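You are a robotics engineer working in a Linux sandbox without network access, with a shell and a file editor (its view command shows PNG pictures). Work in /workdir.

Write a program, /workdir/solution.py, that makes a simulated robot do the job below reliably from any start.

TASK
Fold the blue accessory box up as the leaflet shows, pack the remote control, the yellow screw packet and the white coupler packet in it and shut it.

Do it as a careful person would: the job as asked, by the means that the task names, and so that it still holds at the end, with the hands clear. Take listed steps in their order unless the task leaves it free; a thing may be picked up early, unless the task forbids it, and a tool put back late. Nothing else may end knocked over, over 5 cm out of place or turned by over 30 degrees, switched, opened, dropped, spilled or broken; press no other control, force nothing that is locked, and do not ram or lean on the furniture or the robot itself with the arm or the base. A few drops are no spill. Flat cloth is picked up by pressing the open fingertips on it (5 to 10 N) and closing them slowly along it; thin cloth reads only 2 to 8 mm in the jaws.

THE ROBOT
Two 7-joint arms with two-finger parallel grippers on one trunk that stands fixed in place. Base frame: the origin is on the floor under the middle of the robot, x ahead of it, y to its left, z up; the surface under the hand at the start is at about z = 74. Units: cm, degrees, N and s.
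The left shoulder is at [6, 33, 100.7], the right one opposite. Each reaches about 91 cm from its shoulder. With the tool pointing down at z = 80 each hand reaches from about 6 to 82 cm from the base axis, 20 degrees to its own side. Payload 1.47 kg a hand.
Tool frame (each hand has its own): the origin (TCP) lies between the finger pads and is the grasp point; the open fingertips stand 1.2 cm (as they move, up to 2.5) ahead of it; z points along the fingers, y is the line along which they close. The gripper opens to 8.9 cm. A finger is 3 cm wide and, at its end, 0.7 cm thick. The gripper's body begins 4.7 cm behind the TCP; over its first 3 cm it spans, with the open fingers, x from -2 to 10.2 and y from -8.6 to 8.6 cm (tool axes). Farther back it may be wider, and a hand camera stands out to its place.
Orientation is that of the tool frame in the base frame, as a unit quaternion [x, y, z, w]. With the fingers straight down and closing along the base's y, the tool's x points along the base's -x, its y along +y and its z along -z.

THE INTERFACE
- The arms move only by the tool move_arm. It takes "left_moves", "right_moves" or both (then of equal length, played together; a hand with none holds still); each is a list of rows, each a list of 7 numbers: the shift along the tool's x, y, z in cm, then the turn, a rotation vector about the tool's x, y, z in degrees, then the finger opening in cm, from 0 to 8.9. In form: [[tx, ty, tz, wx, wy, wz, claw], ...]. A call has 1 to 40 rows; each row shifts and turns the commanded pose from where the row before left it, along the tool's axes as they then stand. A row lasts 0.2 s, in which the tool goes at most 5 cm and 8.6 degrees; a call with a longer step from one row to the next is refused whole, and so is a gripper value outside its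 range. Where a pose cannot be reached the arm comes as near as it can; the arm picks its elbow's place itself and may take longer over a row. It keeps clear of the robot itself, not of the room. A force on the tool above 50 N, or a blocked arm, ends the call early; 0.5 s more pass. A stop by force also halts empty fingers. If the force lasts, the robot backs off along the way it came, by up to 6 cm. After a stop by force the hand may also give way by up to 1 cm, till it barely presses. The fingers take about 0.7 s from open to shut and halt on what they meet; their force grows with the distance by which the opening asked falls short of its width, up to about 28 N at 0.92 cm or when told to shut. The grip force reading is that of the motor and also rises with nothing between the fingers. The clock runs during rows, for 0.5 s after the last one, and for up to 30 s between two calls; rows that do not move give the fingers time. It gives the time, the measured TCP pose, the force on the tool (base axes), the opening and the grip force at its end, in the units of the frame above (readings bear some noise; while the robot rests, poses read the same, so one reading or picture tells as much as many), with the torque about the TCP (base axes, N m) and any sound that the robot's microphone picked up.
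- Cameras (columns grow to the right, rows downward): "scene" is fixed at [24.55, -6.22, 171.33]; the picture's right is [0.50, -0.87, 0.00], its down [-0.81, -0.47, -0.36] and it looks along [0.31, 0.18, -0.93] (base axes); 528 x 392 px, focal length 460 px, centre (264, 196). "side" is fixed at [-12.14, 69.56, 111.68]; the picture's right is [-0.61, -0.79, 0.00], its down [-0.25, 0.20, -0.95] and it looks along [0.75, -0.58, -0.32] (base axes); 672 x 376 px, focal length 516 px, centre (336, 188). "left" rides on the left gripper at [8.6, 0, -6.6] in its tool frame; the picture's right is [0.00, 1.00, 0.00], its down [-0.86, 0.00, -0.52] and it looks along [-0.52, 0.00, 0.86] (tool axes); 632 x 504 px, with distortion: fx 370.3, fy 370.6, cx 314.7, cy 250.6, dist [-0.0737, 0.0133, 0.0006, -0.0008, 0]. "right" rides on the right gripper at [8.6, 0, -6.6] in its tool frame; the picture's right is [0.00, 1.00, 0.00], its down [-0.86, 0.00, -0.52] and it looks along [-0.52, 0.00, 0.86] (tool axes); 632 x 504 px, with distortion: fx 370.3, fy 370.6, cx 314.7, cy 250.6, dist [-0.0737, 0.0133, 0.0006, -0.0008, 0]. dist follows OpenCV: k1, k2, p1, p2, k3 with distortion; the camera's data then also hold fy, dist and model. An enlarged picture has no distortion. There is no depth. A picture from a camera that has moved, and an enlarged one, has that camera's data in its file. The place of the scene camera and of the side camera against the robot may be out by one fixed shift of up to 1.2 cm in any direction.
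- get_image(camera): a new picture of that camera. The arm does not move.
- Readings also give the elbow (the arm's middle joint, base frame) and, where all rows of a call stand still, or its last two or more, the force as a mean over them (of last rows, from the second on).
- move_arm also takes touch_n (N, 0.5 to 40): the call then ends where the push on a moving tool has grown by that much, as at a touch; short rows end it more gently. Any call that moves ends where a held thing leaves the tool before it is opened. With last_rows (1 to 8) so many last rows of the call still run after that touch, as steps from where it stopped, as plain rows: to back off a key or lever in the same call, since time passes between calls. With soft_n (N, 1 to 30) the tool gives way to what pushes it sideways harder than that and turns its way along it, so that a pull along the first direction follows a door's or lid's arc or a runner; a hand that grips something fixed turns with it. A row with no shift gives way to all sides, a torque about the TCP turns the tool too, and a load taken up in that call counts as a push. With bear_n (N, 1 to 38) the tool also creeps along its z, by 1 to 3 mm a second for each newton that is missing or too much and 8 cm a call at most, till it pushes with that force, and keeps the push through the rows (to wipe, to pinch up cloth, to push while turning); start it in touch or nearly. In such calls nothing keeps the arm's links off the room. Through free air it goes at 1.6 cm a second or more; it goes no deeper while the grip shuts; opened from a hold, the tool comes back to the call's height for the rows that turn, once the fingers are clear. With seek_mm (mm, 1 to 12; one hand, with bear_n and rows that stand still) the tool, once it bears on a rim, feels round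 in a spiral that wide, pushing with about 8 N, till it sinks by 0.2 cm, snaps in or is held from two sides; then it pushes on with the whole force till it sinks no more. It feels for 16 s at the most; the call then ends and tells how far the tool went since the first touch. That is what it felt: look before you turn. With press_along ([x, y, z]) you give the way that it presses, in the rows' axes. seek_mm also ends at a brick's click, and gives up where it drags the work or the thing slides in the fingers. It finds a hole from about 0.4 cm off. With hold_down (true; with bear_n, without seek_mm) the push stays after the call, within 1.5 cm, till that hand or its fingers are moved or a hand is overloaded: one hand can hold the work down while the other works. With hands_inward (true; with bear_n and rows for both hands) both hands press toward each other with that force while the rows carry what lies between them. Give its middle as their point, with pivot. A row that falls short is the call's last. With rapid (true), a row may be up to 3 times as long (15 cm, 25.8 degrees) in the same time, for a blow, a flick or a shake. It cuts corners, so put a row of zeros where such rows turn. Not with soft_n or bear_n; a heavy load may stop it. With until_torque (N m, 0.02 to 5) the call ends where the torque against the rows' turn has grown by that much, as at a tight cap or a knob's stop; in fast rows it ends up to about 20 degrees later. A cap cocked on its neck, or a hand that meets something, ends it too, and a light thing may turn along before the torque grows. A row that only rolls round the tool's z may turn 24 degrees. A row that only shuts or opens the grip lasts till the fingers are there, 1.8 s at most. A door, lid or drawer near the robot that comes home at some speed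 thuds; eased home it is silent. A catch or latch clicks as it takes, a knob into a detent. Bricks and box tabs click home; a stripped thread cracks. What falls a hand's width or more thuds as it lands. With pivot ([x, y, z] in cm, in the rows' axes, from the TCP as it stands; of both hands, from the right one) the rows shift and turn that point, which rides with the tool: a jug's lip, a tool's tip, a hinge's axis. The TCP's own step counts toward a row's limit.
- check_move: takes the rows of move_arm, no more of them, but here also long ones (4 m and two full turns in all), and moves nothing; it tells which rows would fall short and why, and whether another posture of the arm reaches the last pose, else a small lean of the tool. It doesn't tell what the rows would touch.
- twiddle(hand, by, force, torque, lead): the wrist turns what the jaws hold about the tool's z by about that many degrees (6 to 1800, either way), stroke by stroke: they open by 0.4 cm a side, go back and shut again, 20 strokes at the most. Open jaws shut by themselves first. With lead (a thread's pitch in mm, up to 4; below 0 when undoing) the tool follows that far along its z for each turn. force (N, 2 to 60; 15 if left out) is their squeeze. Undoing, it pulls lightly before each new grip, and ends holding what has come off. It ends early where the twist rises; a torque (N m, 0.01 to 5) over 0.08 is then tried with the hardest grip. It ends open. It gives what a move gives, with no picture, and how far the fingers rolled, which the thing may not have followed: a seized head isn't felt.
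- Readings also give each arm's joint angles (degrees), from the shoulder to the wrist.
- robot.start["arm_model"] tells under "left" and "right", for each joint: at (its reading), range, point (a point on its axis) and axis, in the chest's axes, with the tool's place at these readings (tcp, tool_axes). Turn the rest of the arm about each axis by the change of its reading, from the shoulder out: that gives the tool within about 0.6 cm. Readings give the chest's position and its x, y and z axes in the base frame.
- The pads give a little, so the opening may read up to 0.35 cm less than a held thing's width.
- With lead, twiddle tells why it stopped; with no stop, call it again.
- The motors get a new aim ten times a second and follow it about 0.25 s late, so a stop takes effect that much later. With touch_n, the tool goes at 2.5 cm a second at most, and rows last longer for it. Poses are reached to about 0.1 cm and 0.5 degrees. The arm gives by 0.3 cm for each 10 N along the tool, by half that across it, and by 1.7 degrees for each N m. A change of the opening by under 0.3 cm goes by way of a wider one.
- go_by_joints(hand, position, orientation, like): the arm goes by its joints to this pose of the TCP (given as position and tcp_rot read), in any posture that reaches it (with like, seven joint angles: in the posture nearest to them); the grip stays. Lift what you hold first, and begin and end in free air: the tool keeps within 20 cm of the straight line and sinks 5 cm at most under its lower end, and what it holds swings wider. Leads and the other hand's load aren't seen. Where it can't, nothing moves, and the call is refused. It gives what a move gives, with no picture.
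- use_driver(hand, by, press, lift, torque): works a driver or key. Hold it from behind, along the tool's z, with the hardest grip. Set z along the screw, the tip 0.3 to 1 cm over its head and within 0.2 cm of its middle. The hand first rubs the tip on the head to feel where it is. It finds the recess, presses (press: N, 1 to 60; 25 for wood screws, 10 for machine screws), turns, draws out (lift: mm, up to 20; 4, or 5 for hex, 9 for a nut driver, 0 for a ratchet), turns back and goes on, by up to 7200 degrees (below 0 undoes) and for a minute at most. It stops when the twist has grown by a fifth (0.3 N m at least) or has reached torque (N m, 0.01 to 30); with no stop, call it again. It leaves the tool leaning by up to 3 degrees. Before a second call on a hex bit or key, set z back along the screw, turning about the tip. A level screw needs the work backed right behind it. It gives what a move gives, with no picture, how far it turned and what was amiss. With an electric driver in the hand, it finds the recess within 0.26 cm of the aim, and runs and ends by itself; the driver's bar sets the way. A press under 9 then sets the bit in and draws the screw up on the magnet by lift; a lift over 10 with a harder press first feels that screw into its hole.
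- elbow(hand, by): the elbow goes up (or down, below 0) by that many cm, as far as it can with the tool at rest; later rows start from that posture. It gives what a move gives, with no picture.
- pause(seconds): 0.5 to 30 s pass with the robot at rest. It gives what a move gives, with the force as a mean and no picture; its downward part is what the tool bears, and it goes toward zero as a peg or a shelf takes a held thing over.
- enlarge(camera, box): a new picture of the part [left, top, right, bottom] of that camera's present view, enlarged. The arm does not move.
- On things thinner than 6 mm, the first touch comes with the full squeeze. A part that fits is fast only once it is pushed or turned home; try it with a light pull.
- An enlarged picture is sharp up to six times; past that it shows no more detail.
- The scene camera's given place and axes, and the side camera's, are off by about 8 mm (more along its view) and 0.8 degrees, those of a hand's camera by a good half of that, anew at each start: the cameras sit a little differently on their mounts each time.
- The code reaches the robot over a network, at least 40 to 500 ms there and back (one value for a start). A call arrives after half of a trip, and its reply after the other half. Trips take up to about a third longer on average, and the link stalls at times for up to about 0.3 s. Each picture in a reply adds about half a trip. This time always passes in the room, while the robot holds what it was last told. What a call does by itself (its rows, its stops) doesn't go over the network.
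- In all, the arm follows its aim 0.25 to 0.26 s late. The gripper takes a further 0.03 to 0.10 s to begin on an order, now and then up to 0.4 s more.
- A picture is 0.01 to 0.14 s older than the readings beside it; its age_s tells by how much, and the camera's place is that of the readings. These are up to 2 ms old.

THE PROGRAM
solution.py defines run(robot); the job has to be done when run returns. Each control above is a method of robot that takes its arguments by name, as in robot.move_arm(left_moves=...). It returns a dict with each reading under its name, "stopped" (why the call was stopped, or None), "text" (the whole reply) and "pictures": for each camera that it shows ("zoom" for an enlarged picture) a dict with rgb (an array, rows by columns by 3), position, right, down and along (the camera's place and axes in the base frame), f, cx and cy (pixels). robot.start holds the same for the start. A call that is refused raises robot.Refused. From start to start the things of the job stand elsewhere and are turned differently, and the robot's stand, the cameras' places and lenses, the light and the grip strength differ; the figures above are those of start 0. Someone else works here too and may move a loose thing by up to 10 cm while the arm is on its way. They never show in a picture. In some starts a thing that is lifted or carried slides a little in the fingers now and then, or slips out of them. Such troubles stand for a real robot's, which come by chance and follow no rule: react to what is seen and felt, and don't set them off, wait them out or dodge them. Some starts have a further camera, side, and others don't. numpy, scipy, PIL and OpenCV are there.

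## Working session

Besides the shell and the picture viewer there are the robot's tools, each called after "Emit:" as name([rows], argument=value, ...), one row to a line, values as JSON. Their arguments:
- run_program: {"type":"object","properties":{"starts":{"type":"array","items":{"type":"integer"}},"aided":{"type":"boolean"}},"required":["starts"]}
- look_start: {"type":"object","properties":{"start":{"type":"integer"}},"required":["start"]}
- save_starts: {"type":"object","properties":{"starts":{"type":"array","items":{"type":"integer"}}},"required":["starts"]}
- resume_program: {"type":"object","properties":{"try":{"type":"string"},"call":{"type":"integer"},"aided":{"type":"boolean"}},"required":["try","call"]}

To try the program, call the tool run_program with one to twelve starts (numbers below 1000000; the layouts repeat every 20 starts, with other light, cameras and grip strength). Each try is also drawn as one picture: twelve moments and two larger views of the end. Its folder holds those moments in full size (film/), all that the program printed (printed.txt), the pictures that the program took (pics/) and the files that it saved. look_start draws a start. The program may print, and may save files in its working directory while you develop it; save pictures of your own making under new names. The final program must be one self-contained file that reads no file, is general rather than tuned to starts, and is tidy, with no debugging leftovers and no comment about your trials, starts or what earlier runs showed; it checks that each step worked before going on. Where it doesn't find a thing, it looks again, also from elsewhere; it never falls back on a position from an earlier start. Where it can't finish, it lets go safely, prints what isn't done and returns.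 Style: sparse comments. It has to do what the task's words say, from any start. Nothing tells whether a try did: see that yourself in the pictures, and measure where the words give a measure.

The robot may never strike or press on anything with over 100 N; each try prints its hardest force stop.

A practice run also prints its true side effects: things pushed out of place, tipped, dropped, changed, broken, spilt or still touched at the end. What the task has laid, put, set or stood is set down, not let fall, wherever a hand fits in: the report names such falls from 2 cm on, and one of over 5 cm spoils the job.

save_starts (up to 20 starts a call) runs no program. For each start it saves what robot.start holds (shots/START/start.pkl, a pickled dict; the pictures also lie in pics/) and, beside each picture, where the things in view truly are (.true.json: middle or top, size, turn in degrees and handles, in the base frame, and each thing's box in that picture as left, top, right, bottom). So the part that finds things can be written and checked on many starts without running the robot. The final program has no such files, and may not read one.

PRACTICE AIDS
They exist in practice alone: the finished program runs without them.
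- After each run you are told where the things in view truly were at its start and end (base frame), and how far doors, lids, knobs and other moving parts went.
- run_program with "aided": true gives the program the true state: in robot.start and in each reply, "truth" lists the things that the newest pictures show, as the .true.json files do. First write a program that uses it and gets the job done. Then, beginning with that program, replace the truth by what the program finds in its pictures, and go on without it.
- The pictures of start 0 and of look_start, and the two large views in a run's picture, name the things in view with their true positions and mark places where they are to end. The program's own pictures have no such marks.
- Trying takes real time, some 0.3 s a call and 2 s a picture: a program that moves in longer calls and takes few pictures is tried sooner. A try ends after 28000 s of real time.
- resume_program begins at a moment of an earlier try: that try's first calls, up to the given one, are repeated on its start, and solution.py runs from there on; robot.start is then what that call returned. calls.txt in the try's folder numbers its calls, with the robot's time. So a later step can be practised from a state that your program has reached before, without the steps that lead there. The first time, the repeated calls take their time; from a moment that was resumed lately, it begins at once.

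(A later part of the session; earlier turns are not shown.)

```bash
cd /workdir && cat dev.py solution.py tools/build.sh tools/dry.sh tools/log.py; ls tools runs | tail -80
```

```text
import sys, cv2, pickle, os, time, glob, json; sys.path.insert(0,'/workdir')
from main import *
import main
np.set_printoptions(precision=2, suppress=True, linewidth=200)
KEY={'fw':'front','bw':'back','l':'lid','tf':'flap'}
for c,h in(('l','left'),('r','right')): KEY.update({c+'fe':h+' front ear',c+'be':h+' back ear',c+'lw':h+' wing',c+'ow':h+' outer',c+'wt':h+' rim',c+'iw':h+' inner'})
def key(n): return ''.join(w[0] for w in n[19:].split())
import builtins
LINES=[]
def print(*a):
    LINES.append(' '.join(map(str,a)))
class Spy:
    def __init__(s,r): s.r=r; s.start=r.start; s.n=0; s.log=[('start',{},{a:b for a,b in r.start.items() if a not in('pictures','truth')})]; s.Refused=r.Refused; s.tr={}; s.pics=[]; s.t0=time.time()
    def __getattr__(s,k):
        f=getattr(s.r,k)
        def g(**kw):
            s.n+=1; o=f(**kw)
            if k not in('get_image','enlarge'):
                s.log.append((k,kw,{a:b for a,b in o.items() if a not in('pictures','truth')},s.n,{(key(t['name']) if 'now' in t else t['name'][:3]):(t['now'] if 'now' in t else [*t['centre'],t['yaw']+90,t['tilt']]) for t in o.get('truth') or [] if 'now' in t or 'centre' in t and t['name'][:3] in('blu','yel','whi','rem')})); s.tr={}
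                e=[l for l in o['text'].split('\n') if not l.startswith(('stops so far','t:','left_','right_','chest','left joints','right joints'))]
                if e and 'changed by as much' not in e[0]: print('   >>',s.n,' '.join(e).replace('out of reach, approached as far as the arm can','short').replace('; the commanded pose is now the measured one','').replace('the arm would','')[:150])
            else:
                p=dict(next(iter(o['pictures'].values()))); p['rgb']=cv2.imencode('.png',p['rgb'])[1]; s.pics.append((kw['camera'],p))
            s.tr.update({t['name']:t for t in o.get('truth') or []})
            return o
        return g
class Dev(Job):
    peep=False; fix=False; quiet=('landed',)
    def __init__(s,robot,n0=0):
        r=Spy(robot); r.n=n0; s.rec=[]; s.mem={}
        if 'scene' not in robot.start.get('pictures',{}): r.start=dict(robot.start,pictures=robot.get_image(camera='scene')['pictures'])
        super().__init__(r)
    def work(s): s.survey(); s.build(); s.pack(); s.close()
    def true(s):
        T=s.robot.tr; b=T.get('blue accessory box'); A={KEY[key(n)]:t['now'] for n,t in T.items() if 'now' in t and n.startswith('blue')}
        return (np.r_[b['centre'][:2],b['yaw']+90] if b else None),A
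    def look(s,*a,**k):
        s.prior=s.seen.state.copy(); s.robot.pics=s.robot.pics[-1:] if k.get('views') else []
        return super().look(*a,**k)
    def note(s,tag,h=None,extra=None):
        o=f'[{s.robot.n}] {tag}:'; S=s.seen; inv={v:k for k,v in KEY.items()}
        if extra is None:
            for k in ([h] if h else HAND): o+=f' {HAND[k][0]}{s.at(k,True)[:3].round(1)} F{s.force(k).round()} g{s.opening(k):.2f}'+(f" {s.last[HAND[k]+'_finger_force']:.0f}N" if s.opening(k)>.1 else '')
            if s.peep and (s.peep is True or tag in s.peep): s.robot.get_image(camera='scene')
            P,A=s.true(); ch={k:v for k,v in A.items() if abs(v-s.mem.get(k,0))>(0.9 if k in('front','back') else 2.5)}; s.mem.update(ch)
            o+=' '+' '.join(f'{inv[k]}={v:.0f}' for k,v in ch.items())
            if P is not None and abs(P-S.state[:3]).max()>0.6: o+=f' box{(P-S.state[:3]).round(1)}'
            if tag not in s.quiet: print(o)
            return
        P,A=s.true(); T=dict(s.robot.tr)
        s.rec.append(dict(tag=tag,n=s.robot.n,pics=s.robot.pics,truth=T,prior=getattr(s,'prior',None),state=S.state.copy(),offsets=S.offsets.copy(),extra=extra,goods=dict(s.goods),
                          p=dict(s.p),R=dict(s.R),gap=dict(s.gap))); s.robot.pics=[]
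        if tag in('look','survey'):
            o+=f' {S.state[:3].round(1)} sh{np.round(S.shares,1)}'
            if P is not None:
                e=S.state[:3]-P; o+=f' e{e.round(2)}'
                if abs(e[:2]).max()>0.6 or abs(e[2])>2: o+=' OFF'
            for k in S.card.names[1:]:
                if k in A and (k in extra or abs(A[k]-S[k])>(2 if k in('front','back') else 5)) or k in extra: o+=f' {inv[k]}={S[k]:.1f}/{A.get(k,np.nan):.0f}'
                if k in A and abs(A[k]-S[k])>(4 if k in('front','back') else 9): o+='!'
            s.mem.update(A)
        else:
            for name,place,*_ in ([(n,s.goods.get(n)) for n in extra] if tag=='goods' else [extra]):
                t=T.get(name); o+=f' {name[:3]}'
                if place is None: o+=' NONE'
                elif tag in('held','stowed'): o+=f' {s.local(place[:3]).round(2)} az{place[3]-S.state[2]:.0f}'
                if t:
                    g=np.r_[t['centre'][:2],t['foot_top_z'][0],t['yaw']+90]
                    if place is None: o+=str(g)
                    else:
                        e=place-g; e[3]=(e[3]+90)%180-90; o+=f' e{e.round(1)}'
                        if abs(e[:3]).max()>(2 if tag=='goods' else 0.7) or abs(e[3])>8: o+=' OFF'
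                    if t['tilt']: o+=f" tilt{t['tilt']}"
        print(o)
    def save(s):
        pickle.dump(s.robot.log,open('log.pkl','wb')); pickle.dump(s.rec,open('rec.pkl','wb')); print('t',s.last['t'],'real',round(time.time()-s.robot.t0))
    def restore(s,run,n):
        r=[x for x in pickle.load(open(glob.glob(f'/workdir/runs/{run}*/rec.pkl')[0],'rb')) if x['n']<=n][-1]
        s.seen.state,s.seen.offsets,s.goods=r['state'],r['offsets'],r['goods']; s.adopt()
        L=[x for x in pickle.load(open(glob.glob(f'/workdir/runs/{run}*/log.pkl')[0],'rb'))[1:] if x[3]<=n]
        for k in HAND:
            g=[x[1][HAND[k]+'_moves'][-1][6] for x in L if HAND[k]+'_moves' in x[1]]
            if g: s.gap[k]=g[-1]
class Dry(Job):
    def __init__(s,robot):
        super().__init__(robot); s.T=robot.things
        def find(view,name,near,radius,floors):
            t=s.T[name]
            return np.r_[t['centre'][:2],75,t['yaw']+90] if radius>10 else np.r_[near[:2],floors[0],s.seen.state[2]]
        b=s.T['blue accessory box']
        def search(v): s.seen.state[:3]=*b['centre'][:2],b['yaw']+90; return True
        s.slid=lambda *a:0; s.holds=lambda w:True; s.seen.find=find; s.seen.search=search; s.seen.fit=lambda *a,**k:1
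    def work(s): s.survey(); s.build(); s.pack(); s.close()
    def view(s,c): return None
    def close_up(s,p): return None
    def look(s,*a,**k): s.seen.set(k.get('guesses',[{}])[0]); return 0
    def opening(s,k):
        g=super().opening(k); return 0.2 if g<0.05 else g+1 if sys._getframe(1).f_code.co_name=='holds' else g
    def note(s,tag,*a): s.clicks+=tag=='pressed'
    def land(s,k): pass
def guarded(j,f):
    try: f()
    except GiveUp as e: print('GIVEUP',e); j.withdraw()
    finally:
        if hasattr(j,'save'): j.save(); open('dbg.txt','w').write('\n'.join(LINES)+'\n'); builtins.print('\n'.join(LINES[-2:]))
import sys,os; sys.path.insert(0,'/workdir')
from dev import *
def run(robot):
    j=Dry(robot) if os.environ.get('FAKE') else Dev(robot)
    guarded(j,j.work)
cd /workdir; cat p0.py p1.py p2.py p3.py > main.py
export OMP_NUM_THREADS=1 OPENBLAS_NUM_THREADS=1; J6=${J6:--99} python3 /workdir/tools/fake.py "$@" 2>&1 | grep -v '^[1-9][0-9]* t[0-9]* $' | cut -c1-${W:-220}
# log.py RUNDIR from to : calls with pose, force and (if logged) truth changes
import pickle,sys,numpy as np
np.set_printoptions(precision=1,suppress=True,linewidth=220)
L=pickle.load(open(f'/workdir/runs/{sys.argv[1]}/log.pkl','rb')); mem={}
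for e in L[1:]:
    k,kw,o,n=e[:4]; T=e[4] if len(e)>4 else {}
    ch={a:b for a,b in T.items() if np.abs(np.array(b)-mem.get(a,0)).max()>(0.9 if np.ndim(b)==0 else 0.15)}; mem.update(ch)
    if int(sys.argv[2])<=n<=int(sys.argv[3]):
        hs=[h for h in('left','right') if h+'_moves' in kw or kw.get('hand')==h]
        print(n,'t%.0f'%o['t'],k[:4],'bear%s'%kw['bear_n'] if 'bear_n' in kw else '',*[f"{h[0]}{'*%d'%len(kw.get(h+'_moves',[])) if h in hs else ''}{np.array(o[h+'_position'])} F{np.array(o[h+'_ft_force']).round()} g{o[h+'_finger_gap']:.1f}" for h in('left','right') if h in hs or len(sys.argv)>4],(o['stopped'] or '')[:60],*[f'{a}={np.round(b,1) if np.ndim(b) else round(b)}' for a,b in ch.items()])
019_start0
020_start0
021_start0
022_start0
023_start0
024_start0
025_start0
026_start0
027_start0
028_start0
029_start0
030_start0
031_start0
032_start0
033_start0
034_start0
035_start0
036_start0
037_start0
038_start0
039_start0
040_start0
041_start0
042_start0
043_start0
044_start0
044_start5
044_start9
045_start5
046_start0
046_start18
046_start5
046_start9
047_start0
047_start18
047_start5
047_start9
048_start0
048_start12
048_start14
048_start18
048_start2
048_start5
048_start7
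048_start9
049_start1
049_start10
049_start11
049_start13
049_start3
049_start4
049_start6
049_start8

tools:
ang.py
arm.py
build.sh
dev_ctx5.py
dry.sh
fake.py
log.py
main_ctx5.py
main_rollunder.py
mont.py
outl.py
over.py
p1_ctx6.py
p1_ctx8.py
p3_ctx6.py
p3_ctx7.py
p3_ctx8.py
rect.py
rv.py
scan.py
tg.py
tg2.py
tg3.py
ts.py
vt.py
```

```bash
cd /workdir && cat tools/fake.py; for k in 6 4; do echo "== $k"; cat runs/049_start$k/dbg.txt | cut -c1-220 | head -50; done
```

```text
# dry run of solution.py on a kinematic robot: crashes, long rows, reach and arm-arm clearance.  usage: fake.py [layouts|all] 
import sys,pickle,runpy,json,os,io,contextlib,numpy as np
sys.path.insert(0,'/workdir/tools')
from arm import *
class Refused(Exception): pass
class Fake:
    Refused=Refused
    def __init__(s,n):
        s.start=pickle.load(open(f'/workdir/shots/{n}/start.pkl','rb')); s.s=dict(s.start); s.s['text']=''; s.s['stopped']=None
        t=json.load(open(f'/workdir/shots/{n}/pics/000_scene.true.json')); s.s['truth']=t if isinstance(t,list) else t['things']; s.t=0; s.things={}
        for c in('scene','side','left','right'):
            t=json.load(open(f'/workdir/shots/{n}/pics/000_{c}.true.json')); s.things.update({x['name']:x for x in (t if isinstance(t,list) else t['things'])})
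        s.q={h:np.radians(s.s[h+'_joint angles']) for h in M}; s.off=np.array(s.s['chest position'])-CH; s.bad={}; s.n=0
        s.sp={h:spheres(h,s.q[h],8) for h in M}
    def where(s):
        f=sys._getframe(); o=''
        while f:
            if f.f_code.co_filename.endswith(('main.py','solution.py')) and f.f_code.co_name not in('go','free','bear','run','hold_down','lift_off','fly','guarded','let_go'): o=o or f'{f.f_code.co_name}:{f.f_lineno}'
            f=f.f_back
        return o
    def flag(s,kind,val,txt):
        k=(s.where(),kind)
        if k not in s.bad or val<s.bad[k][0]: s.bad[k]=(val,txt)
    def move_arm(s,left_moves=None,right_moves=None,**k):
        s.s=dict(s.s); s.n+=1; R={h:r for h,r in(('left',left_moves),('right',right_moves)) if r}; n=len(left_moves or right_moves); assert n<=40
        for i in range(n):
            for h,rows in R.items():
                r=rows[i]; p=np.array(s.s[h+'_position'],float); Q=Rot.from_quat(s.s[h+'_tcp_rot'])
                assert np.linalg.norm(r[:3])<=5 and np.linalg.norm(r[3:6])<=8.6 and 0<=r[6]<=8.9,(h,r)
                p=p+Q.apply(r[:3]); Q=Q*Rot.from_rotvec(r[3:6],degrees=True)
                s.s[h+'_position']=p; s.s[h+'_tcp_rot']=Q.as_quat(); s.s[h+'_finger_gap']=r[6]
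                if np.abs(r[:6]).max()<1e-3: continue
                qo=s.q[h]; s.q[h]=q=ik(h,s.q[h],p-s.off,Q.as_matrix(),2); s.sp[h]=sp=spheres(h,q,r[6]); s.s[h+'_joint angles']=np.degrees(q)
                m=np.degrees(np.minimum(q-M[h]['rng'][:,0],M[h]['rng'][:,1]-q)); m[3]=min(np.degrees(q[3])-25,m[3])
                if m.min()<4: s.flag('J'+h[0],m.min(),f'{h[0]}J{m.argmin()+1}={np.degrees(q[m.argmin()]):.0f}')
                if np.degrees(q[5])<int(os.environ.get('J6',12)): s.flag('J6'+h[0],q[5],f'{h[0]}J6={np.degrees(q[5]):.0f}')
                if i and np.degrees(abs(q-qo).max())>25: s.flag('jump'+h[0],-abs(q-qo).max(),f'{h[0]}jump{np.degrees(abs(q-qo).max()):.0f}')
                if abs(swivel(h,q))>70: s.flag('sw'+h[0],-abs(swivel(h,q)),f'{h[0]}sw{swivel(h,q):.0f}')
                z=[(c[2]-r_-74,nm) for c,r_,nm in zip(*sp) if nm not in('base','finger')]
                if min(z)[0]<0.8: s.flag('z'+h[0],min(z)[0],f'{h[0]}{min(z)[1]} low {min(z)[0]:.1f}')
                own=[j for j,nm in enumerate(sp[2]) if nm in('base',)],[j for j,nm in enumerate(sp[2]) if nm in('wrist','body','cam','knuckle','finger')]
                c=clear(*[(sp[0][j],sp[1][j],[sp[2][x] for x in j]) for j in own])
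                if c[0]<2: s.flag('self'+h[0],c[0],f'{h[0]}self {c[0]:.1f}')
            c=clear(s.sp['left'],s.sp['right'])
            if c[0]<float(os.environ.get('C',1.2)): s.flag('c',c[0],'%.1f %s/%s'%c)
        s.t+=0.5+0.2*n
        if os.environ.get('V'): print(s.where(),*[h[0]+str(np.degrees(s.q[h]).round().astype(int)) for h in R],file=sys.stderr)
        return s.s
    def go_by_joints(s,hand,position,orientation,like=None):
        s.s=dict(s.s); q=np.radians(like) if like is not None else s.q[hand]
        s.q[hand]=q=ik(hand,q,np.array(position)-s.off,Rot.from_quat(orientation).as_matrix(),30); s.sp[hand]=spheres(hand,q,8)
        s.s[hand+'_position']=np.array(position,float); s.s[hand+'_tcp_rot']=orientation; s.s[hand+'_joint angles']=np.degrees(q); s.t+=4
        return s.s
    def get_image(s,camera): return s.s
    def pause(s,seconds): return s.s
    def enlarge(s,camera,box): return dict(pictures=dict(zoom=dict(rgb=np.zeros((4,4,3),np.uint8))))
def one(n):
    f=Fake(n)
    with contextlib.redirect_stdout(io.StringIO()): runpy.run_path('/workdir/solution.py')['run'](f)
    return f'{n} t{f.t:.0f} '+'; '.join(f'{k[0]} {v[1]}' for k,v in f.bad.items())
if __name__=='__main__':
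    os.chdir('/tmp'); os.environ['FAKE']='1'; a=sys.argv[1:] or ['0']
    import multiprocessing as mp
    for o in mp.Pool(2).imap(one,range(20) if a==['all'] else map(int,a)): print(o)
== 6
[17] survey: [47.3 22.8 16.3] sh[0.9 0.9 1.  0.9 1. ] e[-0.04  0.09  0.27]
[18] goods: yel e[-0.1  0.1  0.  -0.5] whi e[-0.1  0.1  0.  -0.5] rem e[-0.1  0.1  0.  -0.5]
[20] look: [47.3 22.8 16.3] sh[0.7] e[-0.05  0.09  0.29]
[25] look: [47.3 22.8 16.3] sh[0.7 1. ] e[-0.07  0.07  0.32]
[29] pried: r[-11.8  -7.    5.1] F[-11.  -6.   9.] g0.00 fw=50 box[0.2 0.  0.7]
[32] look: [47.5 22.8 16.8] sh[0.7 0.5] e[-0.    0.01 -0.2 ] fw=22.2/22
[34] front over: r[-4.7 -6.9  4.8] F[-4.  0. -0.] g0.00 fw=116
   >> 36 stopped in row 3 (left hand): the held thing left the tool
[39] look: [47.5 22.8 16.8] sh[0.7 0.7] e[-0.01 -0.02 -0.19] fw=59.7/59
[44] look: [47.5 22.8 16.8] sh[0.8 0.7] e[-0.02 -0.03 -0.18]
[46] pinched: l[-5.9  2.7  3.9] F[ 1. -1.  7.] g0.30 25N fw=89
   >> 55 right hand short: row 3 (row 3: the arm is stretched; short by 2.2 cm and 0.0 degrees)
[59] back 97: l[ 8.1  3.  13.2] F[-5.  1.  1.] g0.33 25N fw=54 row=-5 bw=43 box[11.   3.4 -1.8]
[60] back 97: l[8.2 3.  9.2] F[-2.  1.  1.] g0.33 24N fw=74 row=-2 bw=26 box[12.5  3.7 -1.8]
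[61] back 97: l[8.3 3.  5.9] F[-2. -0.  2.] g0.33 24N fw=90 bw=18 box[13.   4.  -0.8]
[62] back 97: l[8.4 3.  3.8] F[-4.  1.  9.] g0.33 25N fw=100 box[13.2  4.1 -0.8]
[63] back free: l[8.4 3.  3.8] F[-6.  2. 16.] g0.33 25N  box[13.2  4.1 -0.8]
[65] back 112: l[11.8  3.   3.7] F[-4. -0. 11.] g0.33 25N fw=105 box[16.1  4.9 -0.8]
[66] back over: l[16.3  3.1 11.4] F[-2.  0.  0.] g0.33 25N fw=74 bw=41 row=2 box[18.9  6.   0.2]
[74] look: [43.  21.7 16.8] sh[0.7 0.3 0.7] e[-0.01 -0.   -0.21] bw=17.7/17
   >> 76 right hand short: row 2 (row 2: joint 4 at its end (1 is at the shoulder); short by 3.7 cm and 0.0 degrees)
   >> 77 right hand short: row 5 (row 5: the arm is stretched; short by 3.3 cm and 0.0 degrees)
[81] back 97: l[ 8.3  2.8 11.6] F[-0.  0. -1.] g0.30 26N fw=64 bw=31 box[12.2  3.7  0.2]
[82] back 97: l[8.3 2.8 7.2] F[-0. -0.  1.] g0.30 25N fw=83 bw=18 box[13.1  3.9  0.2]
[83] back 97: l[8.3 2.8 3.8] F[-0. -0.  1.] g0.30 25N fw=99 box[13.3  4.   0.2]
[84] back 97: l[8.3 2.8 3.7] F[-3.  2. 16.] g0.30 25N  box[13.3  4.   0.2]
   >> 85 right hand short: row 7 (row 7: the arm is stretched; short by 1.1 cm and 0.0 degrees)
[85] back free: l[8.3 2.8 3.7] F[-4.  3. 15.] g0.30 25N  box[13.3  4.   0.2]
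[87] back 112: l[11.6  2.8  3.7] F[-8.  1. 15.] g0.34 25N fw=105 box[16.   4.8  0.2]
[88] back over: l[16.4  2.9 11.6] F[-4.  1.  2.] g0.34 25N fw=72 rwt=-2 bw=42 box[18.9  5.7 -0.8]
[97] look: [43.1 21.7 17. ] sh[0.7 0.3 0.6 0.7] e[-0.02 -0.   -0.05] bw=18.7/17
   >> 100 right hand short: row 3 (row 3: the arm is stretched; short by 3.1 cm and 0.0 degrees)
[104] back 97: l[ 8.1  2.9 12.4] F[-3.  1.  0.] g0.31 25N fw=59 row=-5 bw=36 box[11.5  3.5 -1. ]
[105] back 97: l[8.2 2.8 7.8] F[-0.  0.  0.] g0.28 25N fw=80 row=0 bw=19 box[12.8  3.9  0. ]
[106] back 97: l[8.1 2.8 4.3] F[-0. -0.  1.] g0.28 25N fw=97 box[13.1  4.   0. ]
[107] back 97: l[8.2 2.8 3.7] F[-4.  2. 16.] g0.28 25N fw=100 box[13.1  4.   0. ]
[108] back free: l[8.2 2.8 3.7] F[-4.  1. 17.] g0.28 24N  box[13.1  4.   0. ]
[110] back 112: l[11.7  2.8  3.7] F[-5. -0. 13.] g0.28 25N fw=105 bw=18 box[16.2  4.9  0. ]
[111] back over: l[16.2  3.  11.4] F[-3.  1.  2.] g0.32 26N fw=72 bw=42 box[18.6  5.8 -1. ]
[119] look: [43.1 21.7 17. ] sh[0.7 0.3 0.7] e[ 0.05  0.07 -0.04] bw=18.1/17
GIVEUP the back wall did not come up
   >> 123 right hand short: row 5 (row 5: the arm is stretched; short by 0.5 cm and 0.0 degrees)
t 310.2 real 677
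== 4
[17] survey: [35.6 14.9 -0.5] sh[0.9 0.9 0.8 0.9 0.8] e[-0.03 -0.06 -0.54]
[18] goods: yel e[-0.3 -0.1  0.  -0.5] whi e[-0.3 -0.   0.  -0.5] rem e[-0.1 -0.1  0.  -0.5]
[20] look: [35.6 14.9 -0.5] sh[0.7] e[-0.02 -0.07 -0.54]
[25] look: [35.6 14.9 -0.5] sh[0.7 0.9] e[-0.11 -0.1  -0.53]
[29] pried: r[-11.3  -7.    4.9] F[0. 1. 0.] g0.00 
[32] look: [35.6 14.9 -0.5] sh[0.7 0.7] e[-0.11 -0.09 -0.52] fw=-0.2/0
   >> 33 stopped in row 3 (left hand): the held thing left the tool
[36] look: [35.6 14.9 -0.5] sh[0.7 0.6] e[-0.09 -0.09 -0.54] fw=-0.9/0
[39] look: [35.6 14.9 -0.5] sh[0.7] e[-0.09 -0.09 -0.54]
[44] look: [35.6 14.9 -0.5] sh[0.7 0.9] e[-0.08 -0.11 -0.52]
[48] pried: r[-11.2  -7.1   4.7] F[-0. -0.  0.] g0.00 
[51] look: [35.6 14.9 -0.5] sh[0.7 0.6] e[-0.09 -0.11 -0.51] fw=-0.4/0
   >> 52 stopped in row 3 (left hand): the held thing left the tool
[55] look: [35.6 14.9 -0.5] sh[0.7 0.7] e[-0.07 -0.11 -0.53] fw=-0.6/0
[58] look: [35.6 14.9 -0.5] sh[0.7] e[-0.07 -0.1  -0.54]
[63] look: [35.6 14.9 -0.5] sh[0.7 0.9] e[-0.06 -0.13 -0.51]
[67] pried: r[-11.1  -7.    4.8] F[ 0. -0.  0.] g0.00 
[70] look: [35.6 14.9 -0.5] sh[0.8 0.6] e[-0.06 -0.03 -0.49] fw=-0.5/0
   >> 71 stopped in row 3 (left hand): the held thing left the tool
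[74] look: [35.6 14.8 -0.5] sh[0.7 0.6] e[-0.01 -0.06 -0.5 ] fw=-1.1/0
[77] look: [35.6 14.8 -0.5] sh[0.7] e[-0.01 -0.05 -0.51]
[82] look: [35.6 14.8 -0.5] sh[0.7 0.9] e[-0.1  -0.08 -0.47]
[86] pried: r[-11.   -7.    4.6] F[ 0. -0. -1.] g0.00 
[89] look: [35.6 14.8 -0.5] sh[0.8 0.7] e[-0.1  -0.09 -0.46] fw=0.1/0
   >> 90 stopped in row 3 (left hand): the held thing left the tool
[93] look: [35.6 14.8 -0.5] sh[0.7 0.6] e[-0.03 -0.09 -0.48] fw=-0.3/0
GIVEUP the front wall did not come up
t 158.2 real 288
```

```bash
cd /workdir && cat runs/049_start11/dbg.txt | cut -c1-230; echo; cat runs/049_start3/dbg.txt | cut -c1-230 | tail -32
```

```text
[17] survey: [48.  16.6  5.5] sh[0.9 0.8 0.9 0.8 0.9] e[ 0.06 -0.01  0.52]
[18] goods: yel e[0.1 0.1 0.  0.5] whi e[0.2 0.2 0.  0.5] rem e[0.2 0.1 0.  0.5]
[20] look: [48.  16.6  5.5] sh[0.8] e[0.06 0.   0.49]
[25] look: [48.1 16.5  5.6] sh[0.8 0.9] e[ 0.09 -0.06  0.57]
[29] pried: r[-11.9  -7.1   5.2] F[-14.  -5.   8.] g0.02 fw=43
[32] look: [48.1 16.5  5.8] sh[0.8 0.5] e[ 0.04 -0.08 -0.16] fw=16.7/17
[34] front over: r[-4.6 -7.   4.9] F[-3. -1.  0.] g0.02 fw=118
   >> 36 stopped in row 3 (left hand): the held thing left the tool
[39] look: [48.1 16.5  5.9] sh[0.8 0.7] e[ 0.03 -0.08 -0.14] fw=58.8/59
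[44] look: [48.1 16.5  5.8] sh[0.9 0.7] e[ 0.02 -0.08 -0.16]
[46] pinched: l[-6.1  2.9  3.5] F[-2. -1.  8.] g0.29 25N fw=90
[59] back 97: l[ 8.3  3.  15.6] F[-1.  1. 15.] g0.30 25N fw=3 bw=97 box[ 6.9  0.9 -0.9]
[60] back free: l[ 8.4  3.  15.6] F[ 1.  2. 16.] g0.30 25N  box[ 7.   0.9 -0.9]
[62] back 112: l[11.6  3.  14.9] F[1. 1. 7.] g0.30 25N fw=-6 bw=110 box[ 8.5  1.  -0.9]
[63] back over: l[16.1  3.  11.6] F[0. 1. 7.] g0.27 25N fw=-26 bw=137 box[10.2  1.2  0.1]
[71] look: [43.1 16.1  6.3] sh[0.9 0.4 0.9] e[ 0.07 -0.08  0.26] bw=61.2/61
[83] look: [43.  14.  -0.3] sh[0.9 0.6 0.4] e[0.12 0.01 0.75] bw=63.6/63
[85] ear over: r[-3.3 -6.4  2.3] F[ 1. -0.  1.] g0.02 rfe=168 bw=65 box[-0.2 -0.  -0.7]
[88] nudged: r[  6.9 -11.5  12.7] F[ 0. -0. -0.] g0.02 bw=92 rfe=92 box[-0.1 -0.  -0.7]
[89] nudge off: r[ 13.4 -22.   10.5] F[0. 1. 0.] g0.02 bw=69 box[-0.1 -0.  -0.7]
[91] ear over: r[ 4.9 -6.1  3.2] F[-1. -0.  1.] g0.02 rbe=156 bw=56
[97] nudged: r[  7.1 -11.6  12.9] F[ 0. -0. -0.] g0.02 bw=92 box[-0.2 -0.  -0.7]
[98] nudge off: r[ 13.7 -22.   10.6] F[-0. -1.  0.] g0.02 bw=69 box[-0.1 -0.  -0.7]
[102] look: [43.  14.  -0.2] sh[0.8 0.7 0.5] e[ 0.07  0.03 -0.22] rfe=92.5/92 rbe=87.4/85
[106] ears pinched: r[ 0.7 -9.6  2.7] F[-0.  0.  0.] g0.31 25N rbe=89 box[-0.1 -0.  -0.8]
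[107] drag: l[-6.2  2.8  3.3] F[4. 0. 1.] g0.29 26N r[ 0.5 -9.6  1.7] F[-4.  1. 24.] g0.31 25N fw=92 rfe=89 bw=77
[108] drag: l[-6.3  2.8  3.3] F[ 4. -1.  2.] g0.34 25N r[ 0.4 -9.5  0.3] F[-5.  2. 30.] g0.31 25N bw=91
[115] eased: l[-6.5  2.8  3.3] F[-1.  0.  4.] g0.34 25N r[ 0.  -9.8  0.6] F[ 4. -1. -0.] g0.31 25N fw=89 bw=90 rlw=-1 box[-0.3 -0.2 -0.8]
[120] look: [42.6 13.9 -0.8] sh[0.7 0.6 0.7] e[ 0.11 -0.05  0.25] fw=87.9/89 bw=90.5/89
[124] ear over: l[-3.4  6.1  2.6] F[0. 0. 0.] g0.00 lfe=148 rfe=93 box[-0.6 -0.3  2.8]
[127] ear over: l[3.3 6.2 2.6] F[-1.  0.  0.] g0.00 lbe=161 lfe=80 bw=85 fw=85 box[-0.3 -0.2  0.8]
[132] look: [42.4 13.7  0.4] sh[0.8 0.6 0.8] e[ 0.06 -0.1   0.39] lfe=80.8/80 lbe=89.5/nan rbe=85.1/91
[136] rolled: l[-2.3 22.7  3.7] F[-0. -0. -0.] g0.00 r[ 0.5 -9.6  1. ] F[-1.  1.  0.] g0.28 26N row=14 box[ 0.1 -0.2 -1.4]
[137] side 60: l[-2.3 16.7 10.4] F[-0.  1.  0.] g0.00 r[ 0.6 -9.3  0.8] F[-1. -1.  3.] g0.30 25N liw=7 row=1 lwt=7 low=56 lfe=84
[139] roll 120: l[-2.1  7.8  5.5] F[ 1. -2.  2.] g4.65 1N lwt=98 liw=20 lfe=90 low=90 lbe=90 box[-0.2  0.   0.6]
   >> 140 stopped in row 16 (left hand): the held thing left the tool
[142] squeezed: l[-2.4  9.5  1.4] F[-1.  1.  1.] g0.89 9N liw=109 lwt=71 box[-0.1 -0.1  0.6]
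   >> 143 heard: click, click stopped in row 8 (left hand): the force on the tool changed by as much as was asked; the commanded pose now lies on the row's line
[143] pressed: l[-2.   9.4  1. ] F[-8.  7. 25.] g0.98 10N liw=94 lwt=86
[150] rolled: l[-2.1 10.   1.8] F[ 0.  0. -0.] g0.90 27N r[ -2.1 -22.8   3.8] F[-0. -0.  0.] g0.03  box[0.1 0.5 0.6]
[151] side 60: l[-2.1  9.4  1.7] F[ 0.  0. -0.] g0.90 28N r[ -2.  -16.5  10.5] F[ 0. -2. -0.] g0.03 riw=6 rwt=7 row=57
[153] roll 120: r[-1.9 -7.8  5.5] F[ 0. -0.  2.] g4.67 1N rwt=98 riw=25 row=90
   >> 154 stopped in row 6 (right hand): the held thing left the tool
   >> 156 heard: click, click stopped in row 9 (right hand): the held thing left the tool
[157] squeezed: r[-2.3 -9.5  1.4] F[-0.  4.  1.] g0.96 3N riw=99 rwt=82
[170] look: [42.7 14.6  0.5] sh[0.5] e[ 0.07 -0.08  0.47] bw=74.5/nan
[171] goods: yel e[0.1 0.1 0.  0.5] whi e[0.2 0.2 0.  0.5] rem e[0.2 0.1 0.  0.5]
[173] found: yel e[0.  0.1 0.  0.5]
[176] gripped: r[ 23.  -30.5   2.1] F[-0.  0.  0.] g4.59 25N 
[180] look: [43.7 14.7  0.6] sh[0.6 0.3] e[1.09 0.05 0.57] OFF fw=77.0/86! bw=77.3/86!
[180] held: yel [-1.37  2.68  9.22] az-1 e[-0.   0.1 -0.5 -0.4]
[182] down: r[0.4 2.5 1.6] F[ 0. -2.  2.] g4.59 25N  box[-1.2  0.1 -0.6]
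[186] stowed: yel [0.39 5.33 0.3 ] az-4 e[ 0.   0.1  0.  -0.5]
[188] found: whi e[0.1 0.1 0.  0.5]
[191] gripped: r[ 22.4 -38.1   2.1] F[-0. -0. -0.] g4.10 24N  box[-1.1  0.4 -0.6]
[196] look: [44.1 15.1  0.5] sh[0.4 0.2 0.3] e[1.45 0.04 0.49] OFF fw=74.0/86! bw=78.5/86!
[196] held: whi [-0.71 -2.6   9.62] az1 e[-0.   0.  -0.1  0.5]
[198] down: r[ 0.4 -2.3  1.3] F[1. 1. 1.] g4.10 24N  box[-1.6 -0.1 -0.5]
[202] stowed: whi [ 0.02 -5.87  0.3 ] az1 e[0.1 0.1 0.  0.5]
[204] found: rem e[0.2 0.1 0.  0.5]
[207] gripped: r[ 21.9 -23.6   2.2] F[-0. -0. -1.] g4.02 26N  box[-1.6 -0.5  0.5]
[212] look: [44.3 14.7  0.4] sh[0.2 0.2 0.2] e[1.57 0.04 0.37] OFF fw=73.7/86! bw=78.8/86!
[212] held: rem [-0.32  0.4   9.27] az1 e[-0.   0.  -0.3  1.4]
[214] down: r[ 0.7 -0.   2.5] F[-0.  1.  0.] g4.02 26N  box[-0.1 -0.2  1.6]
[217] stowed: rem [0.6  0.06 0.3 ] az1 e[0.2 0.1 0.  0.5]
[221] look: [45.6 14.5  2. ] sh[0.2 0.2] e[ 1.44 -0.07 -0.01] OFF
[224] look: [45.6 14.5  2.1] sh[0.3 0.5] e[ 1.35 -0.11  0.07] OFF fw=75.4/86! bw=80.7/86!
[226] pinched: l[-6.1  3.   3.5] F[-0. -1.  1.] g0.28 25N fw=89
[231] flap held: r[10.3 -4.5 23.5] F[-1. -0.  1.] g0.30 26N fw=90 bw=84 l=-7
[237] wing over: r[ 8.  -5.3 14.2] F[ 0. -2.  1.] g1.45 0N rlw=50 l=4 tf=56 box[-0.2  0.4  0.9]
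[247] look: [45.4 14.6  2.2] sh[0.5 0.3 0.7] e[ 0.02 -0.16  0.19] l=-14.2/2! tf=84.3/50! rlw=106.9/29!
[252] look: [45.6 14.7  2.3] sh[0.4 0.6] e[ 0.23 -0.13  0.31] fw=92.4/90 l=-14.9/-2! tf=85.3/105! rlw=106.9/29!
[254] pinched: r[-6.1 -3.1  3.4] F[-1.  0.  2.] g0.26 25N 
[260] wing over: l[ 6.1  5.2 14.5] F[-1.  1. -0.] g1.21 1N llw=169 tf=62
[270] look: [45.6 14.7  2.3] sh[0.8 0.5 0. ] e[-0.   -0.18  0.29] l=-9.5/-1 tf=83.9/62! llw=90.1/91
[273] backed: l[8.  7.2 5.8] F[ 0. -0.  1.] g0.00 
[275] caught: r[ 5.2 -1.9 18.5] F[-1.  1.  4.] g5.21 1N tf=106 l=5
[276] lid: r[-0.9 -1.9 12.5] F[ 4. -0.  8.] g5.46 6N tf=125 l=33 rlw=18 rwt=94
[277] lid: r[-1.6 -1.9 10.3] F[1. 1. 6.] g5.94 4N l=47 rlw=4
[278] lid: r[-1.9 -2.   9.4] F[-1.  1.  3.] g5.84 2N l=56 rlw=-2 box[-0.7  0.1 -0.3]
[279] lid: r[-2.8 -2.   8.8] F[1. 0. 4.] g5.56 5N l=62 rlw=-7 riw=85 box[-1.3  0.1 -0.3]
[280] lid down: r[-3.7 -1.9  8.6] F[ 2. -1.  6.] g7.48 3N tf=110 l=60 fw=87 box[-1.6  0.1 -0.3]
[281] lid down: r[-4.  -1.9  8.1] F[-1. -2.  8.] g7.72 6N l=67 fw=89 rlw=-11 box[-1.6  0.1 -0.3]
[282] lid down: r[-4.2 -1.8  7.6] F[-4. -4. 12.] g7.85 9N l=73 rlw=-15 box[-1.6  0.1 -0.3]
[283] lid down: r[-4.3 -1.8  7.2] F[-3. -6. 17.] g7.86 11N tf=118 l=77 fw=91 rlw=-18 box[-1.5  0.2 -0.3]
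   >> 284 stopped in row 3 (right hand): the held thing left the tool
[293] look: [44.6 14.3  3.2] sh[0.5 0.4 0.6] e[-0.02 -0.14  0.17] fw=93.4/90 l=75.3/62! tf=93.3/107! rlw=107.2/-7! rwt=83.0/95! riw=97.0/85!
[295] lid felt: r[-4.  0.  8.] F[1. 1. 2.] g0.00 l=87 tf=93 fw=89 rlw=-25
[301] lid pressed: r[-4.1  0.2  7.6] F[-3. -6. 14.] g0.00 
[303] lid felt: r[-3.7  0.   7.6] F[-0.  0.  1.] g0.00 
t 689.7 real 1434

[179] squeezed: l[-2.2  9.4  1.5] F[-0. -1.  0.] g0.89 6N liw=109 lwt=71
   >> 180 heard: click, click stopped in row 7 (left hand): the held thing left the tool
   >> 181 stopped in row 4 (left hand): the held thing left the tool
[182] pressed: l[-2.1  9.3  1. ] F[-3.  2. 10.] g0.98 3N liw=95 lwt=86
   >> 189 stopped in row 8 (right hand): the force on the tool passed its limit at 50 N (the readings are from after the stop)
[189] rolled: l[-1.8  9.6  1.7] F[-1. -0. -1.] g0.92 24N r[ -2.3 -24.3   3.8] F[ 1. -0. -1.] g0.00 
[190] side 60: l[-1.9  9.1  1.6] F[-1.  1.  0.] g0.92 24N r[ -2.3 -16.6  10.4] F[-0. -1. -0.] g0.00 riw=6 rwt=7 row=57
[192] roll 120: r[-2.1 -7.9  5.4] F[-0.  0.  2.] g4.65 1N rwt=91 riw=36 row=90
   >> 193 stopped in row 12 (right hand): the held thing left the tool
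[195] squeezed: r[-2.3 -9.3  1.6] F[1. 5. 3.] g1.21 11N riw=109 rwt=69
[196] pressed: r[-2.3 -9.1  1.2] F[-1.  1. 11.] g1.11 10N 
[198] relaxed: r[-2.2 -9.5  1.8] F[-1.  1.  1.] g3.06 0N riw=103 rwt=76
   >> 199 heard: click, click
[199] squeezed: r[-2.3 -9.4  1.5] F[0. 2. 3.] g0.98 3N riw=99 rwt=82
[212] look: [42.1 20.2  0.4] sh[0.9] e[0.18 0.14 0.38] bw=85.2/nan
[213] goods: yel e[0.1 0.3 0.  0.5] whi e[0.1 0.3 0.  0.5] rem e[0.  0.2 0.  0.5]
[215] found: yel e[0.1 0.1 0.  0.5]
[218] gripped: r[ 19.  -23.6   2.2] F[ 0. -0. -0.] g4.60 22N 
   >> 219 heard: thud stopped in row 30 (right hand): the held thing left the tool
[221] stowed: yel NONE[ 40.5   6.6  74.  176. ]
[224] goods: yel e[-0.1 -0.1  1.   0.5]
[226] found: yel e[0.2 0.1 0.  0.5]
[230] found: yel NONE[ 40.1   6.2  74.  173. ]
[233] goods: yel e[-0.  -0.1  1.   0.5]
[235] found: yel e[0.2 0.1 0.  0.5]
[239] found: yel e[0.2 0.1 0.  0.5]
[243] found: yel e[0.2 0.1 0.  0.5]
[247] found: yel e[0.2 0.1 0.  0.5]
[251] found: yel e[0.2 0.1 0.  0.5]
[255] found: yel e[0.2 0.1 0.  0.5]
GIVEUP the yellow screw packet could not be picked up
t 606.1 real 1201
```

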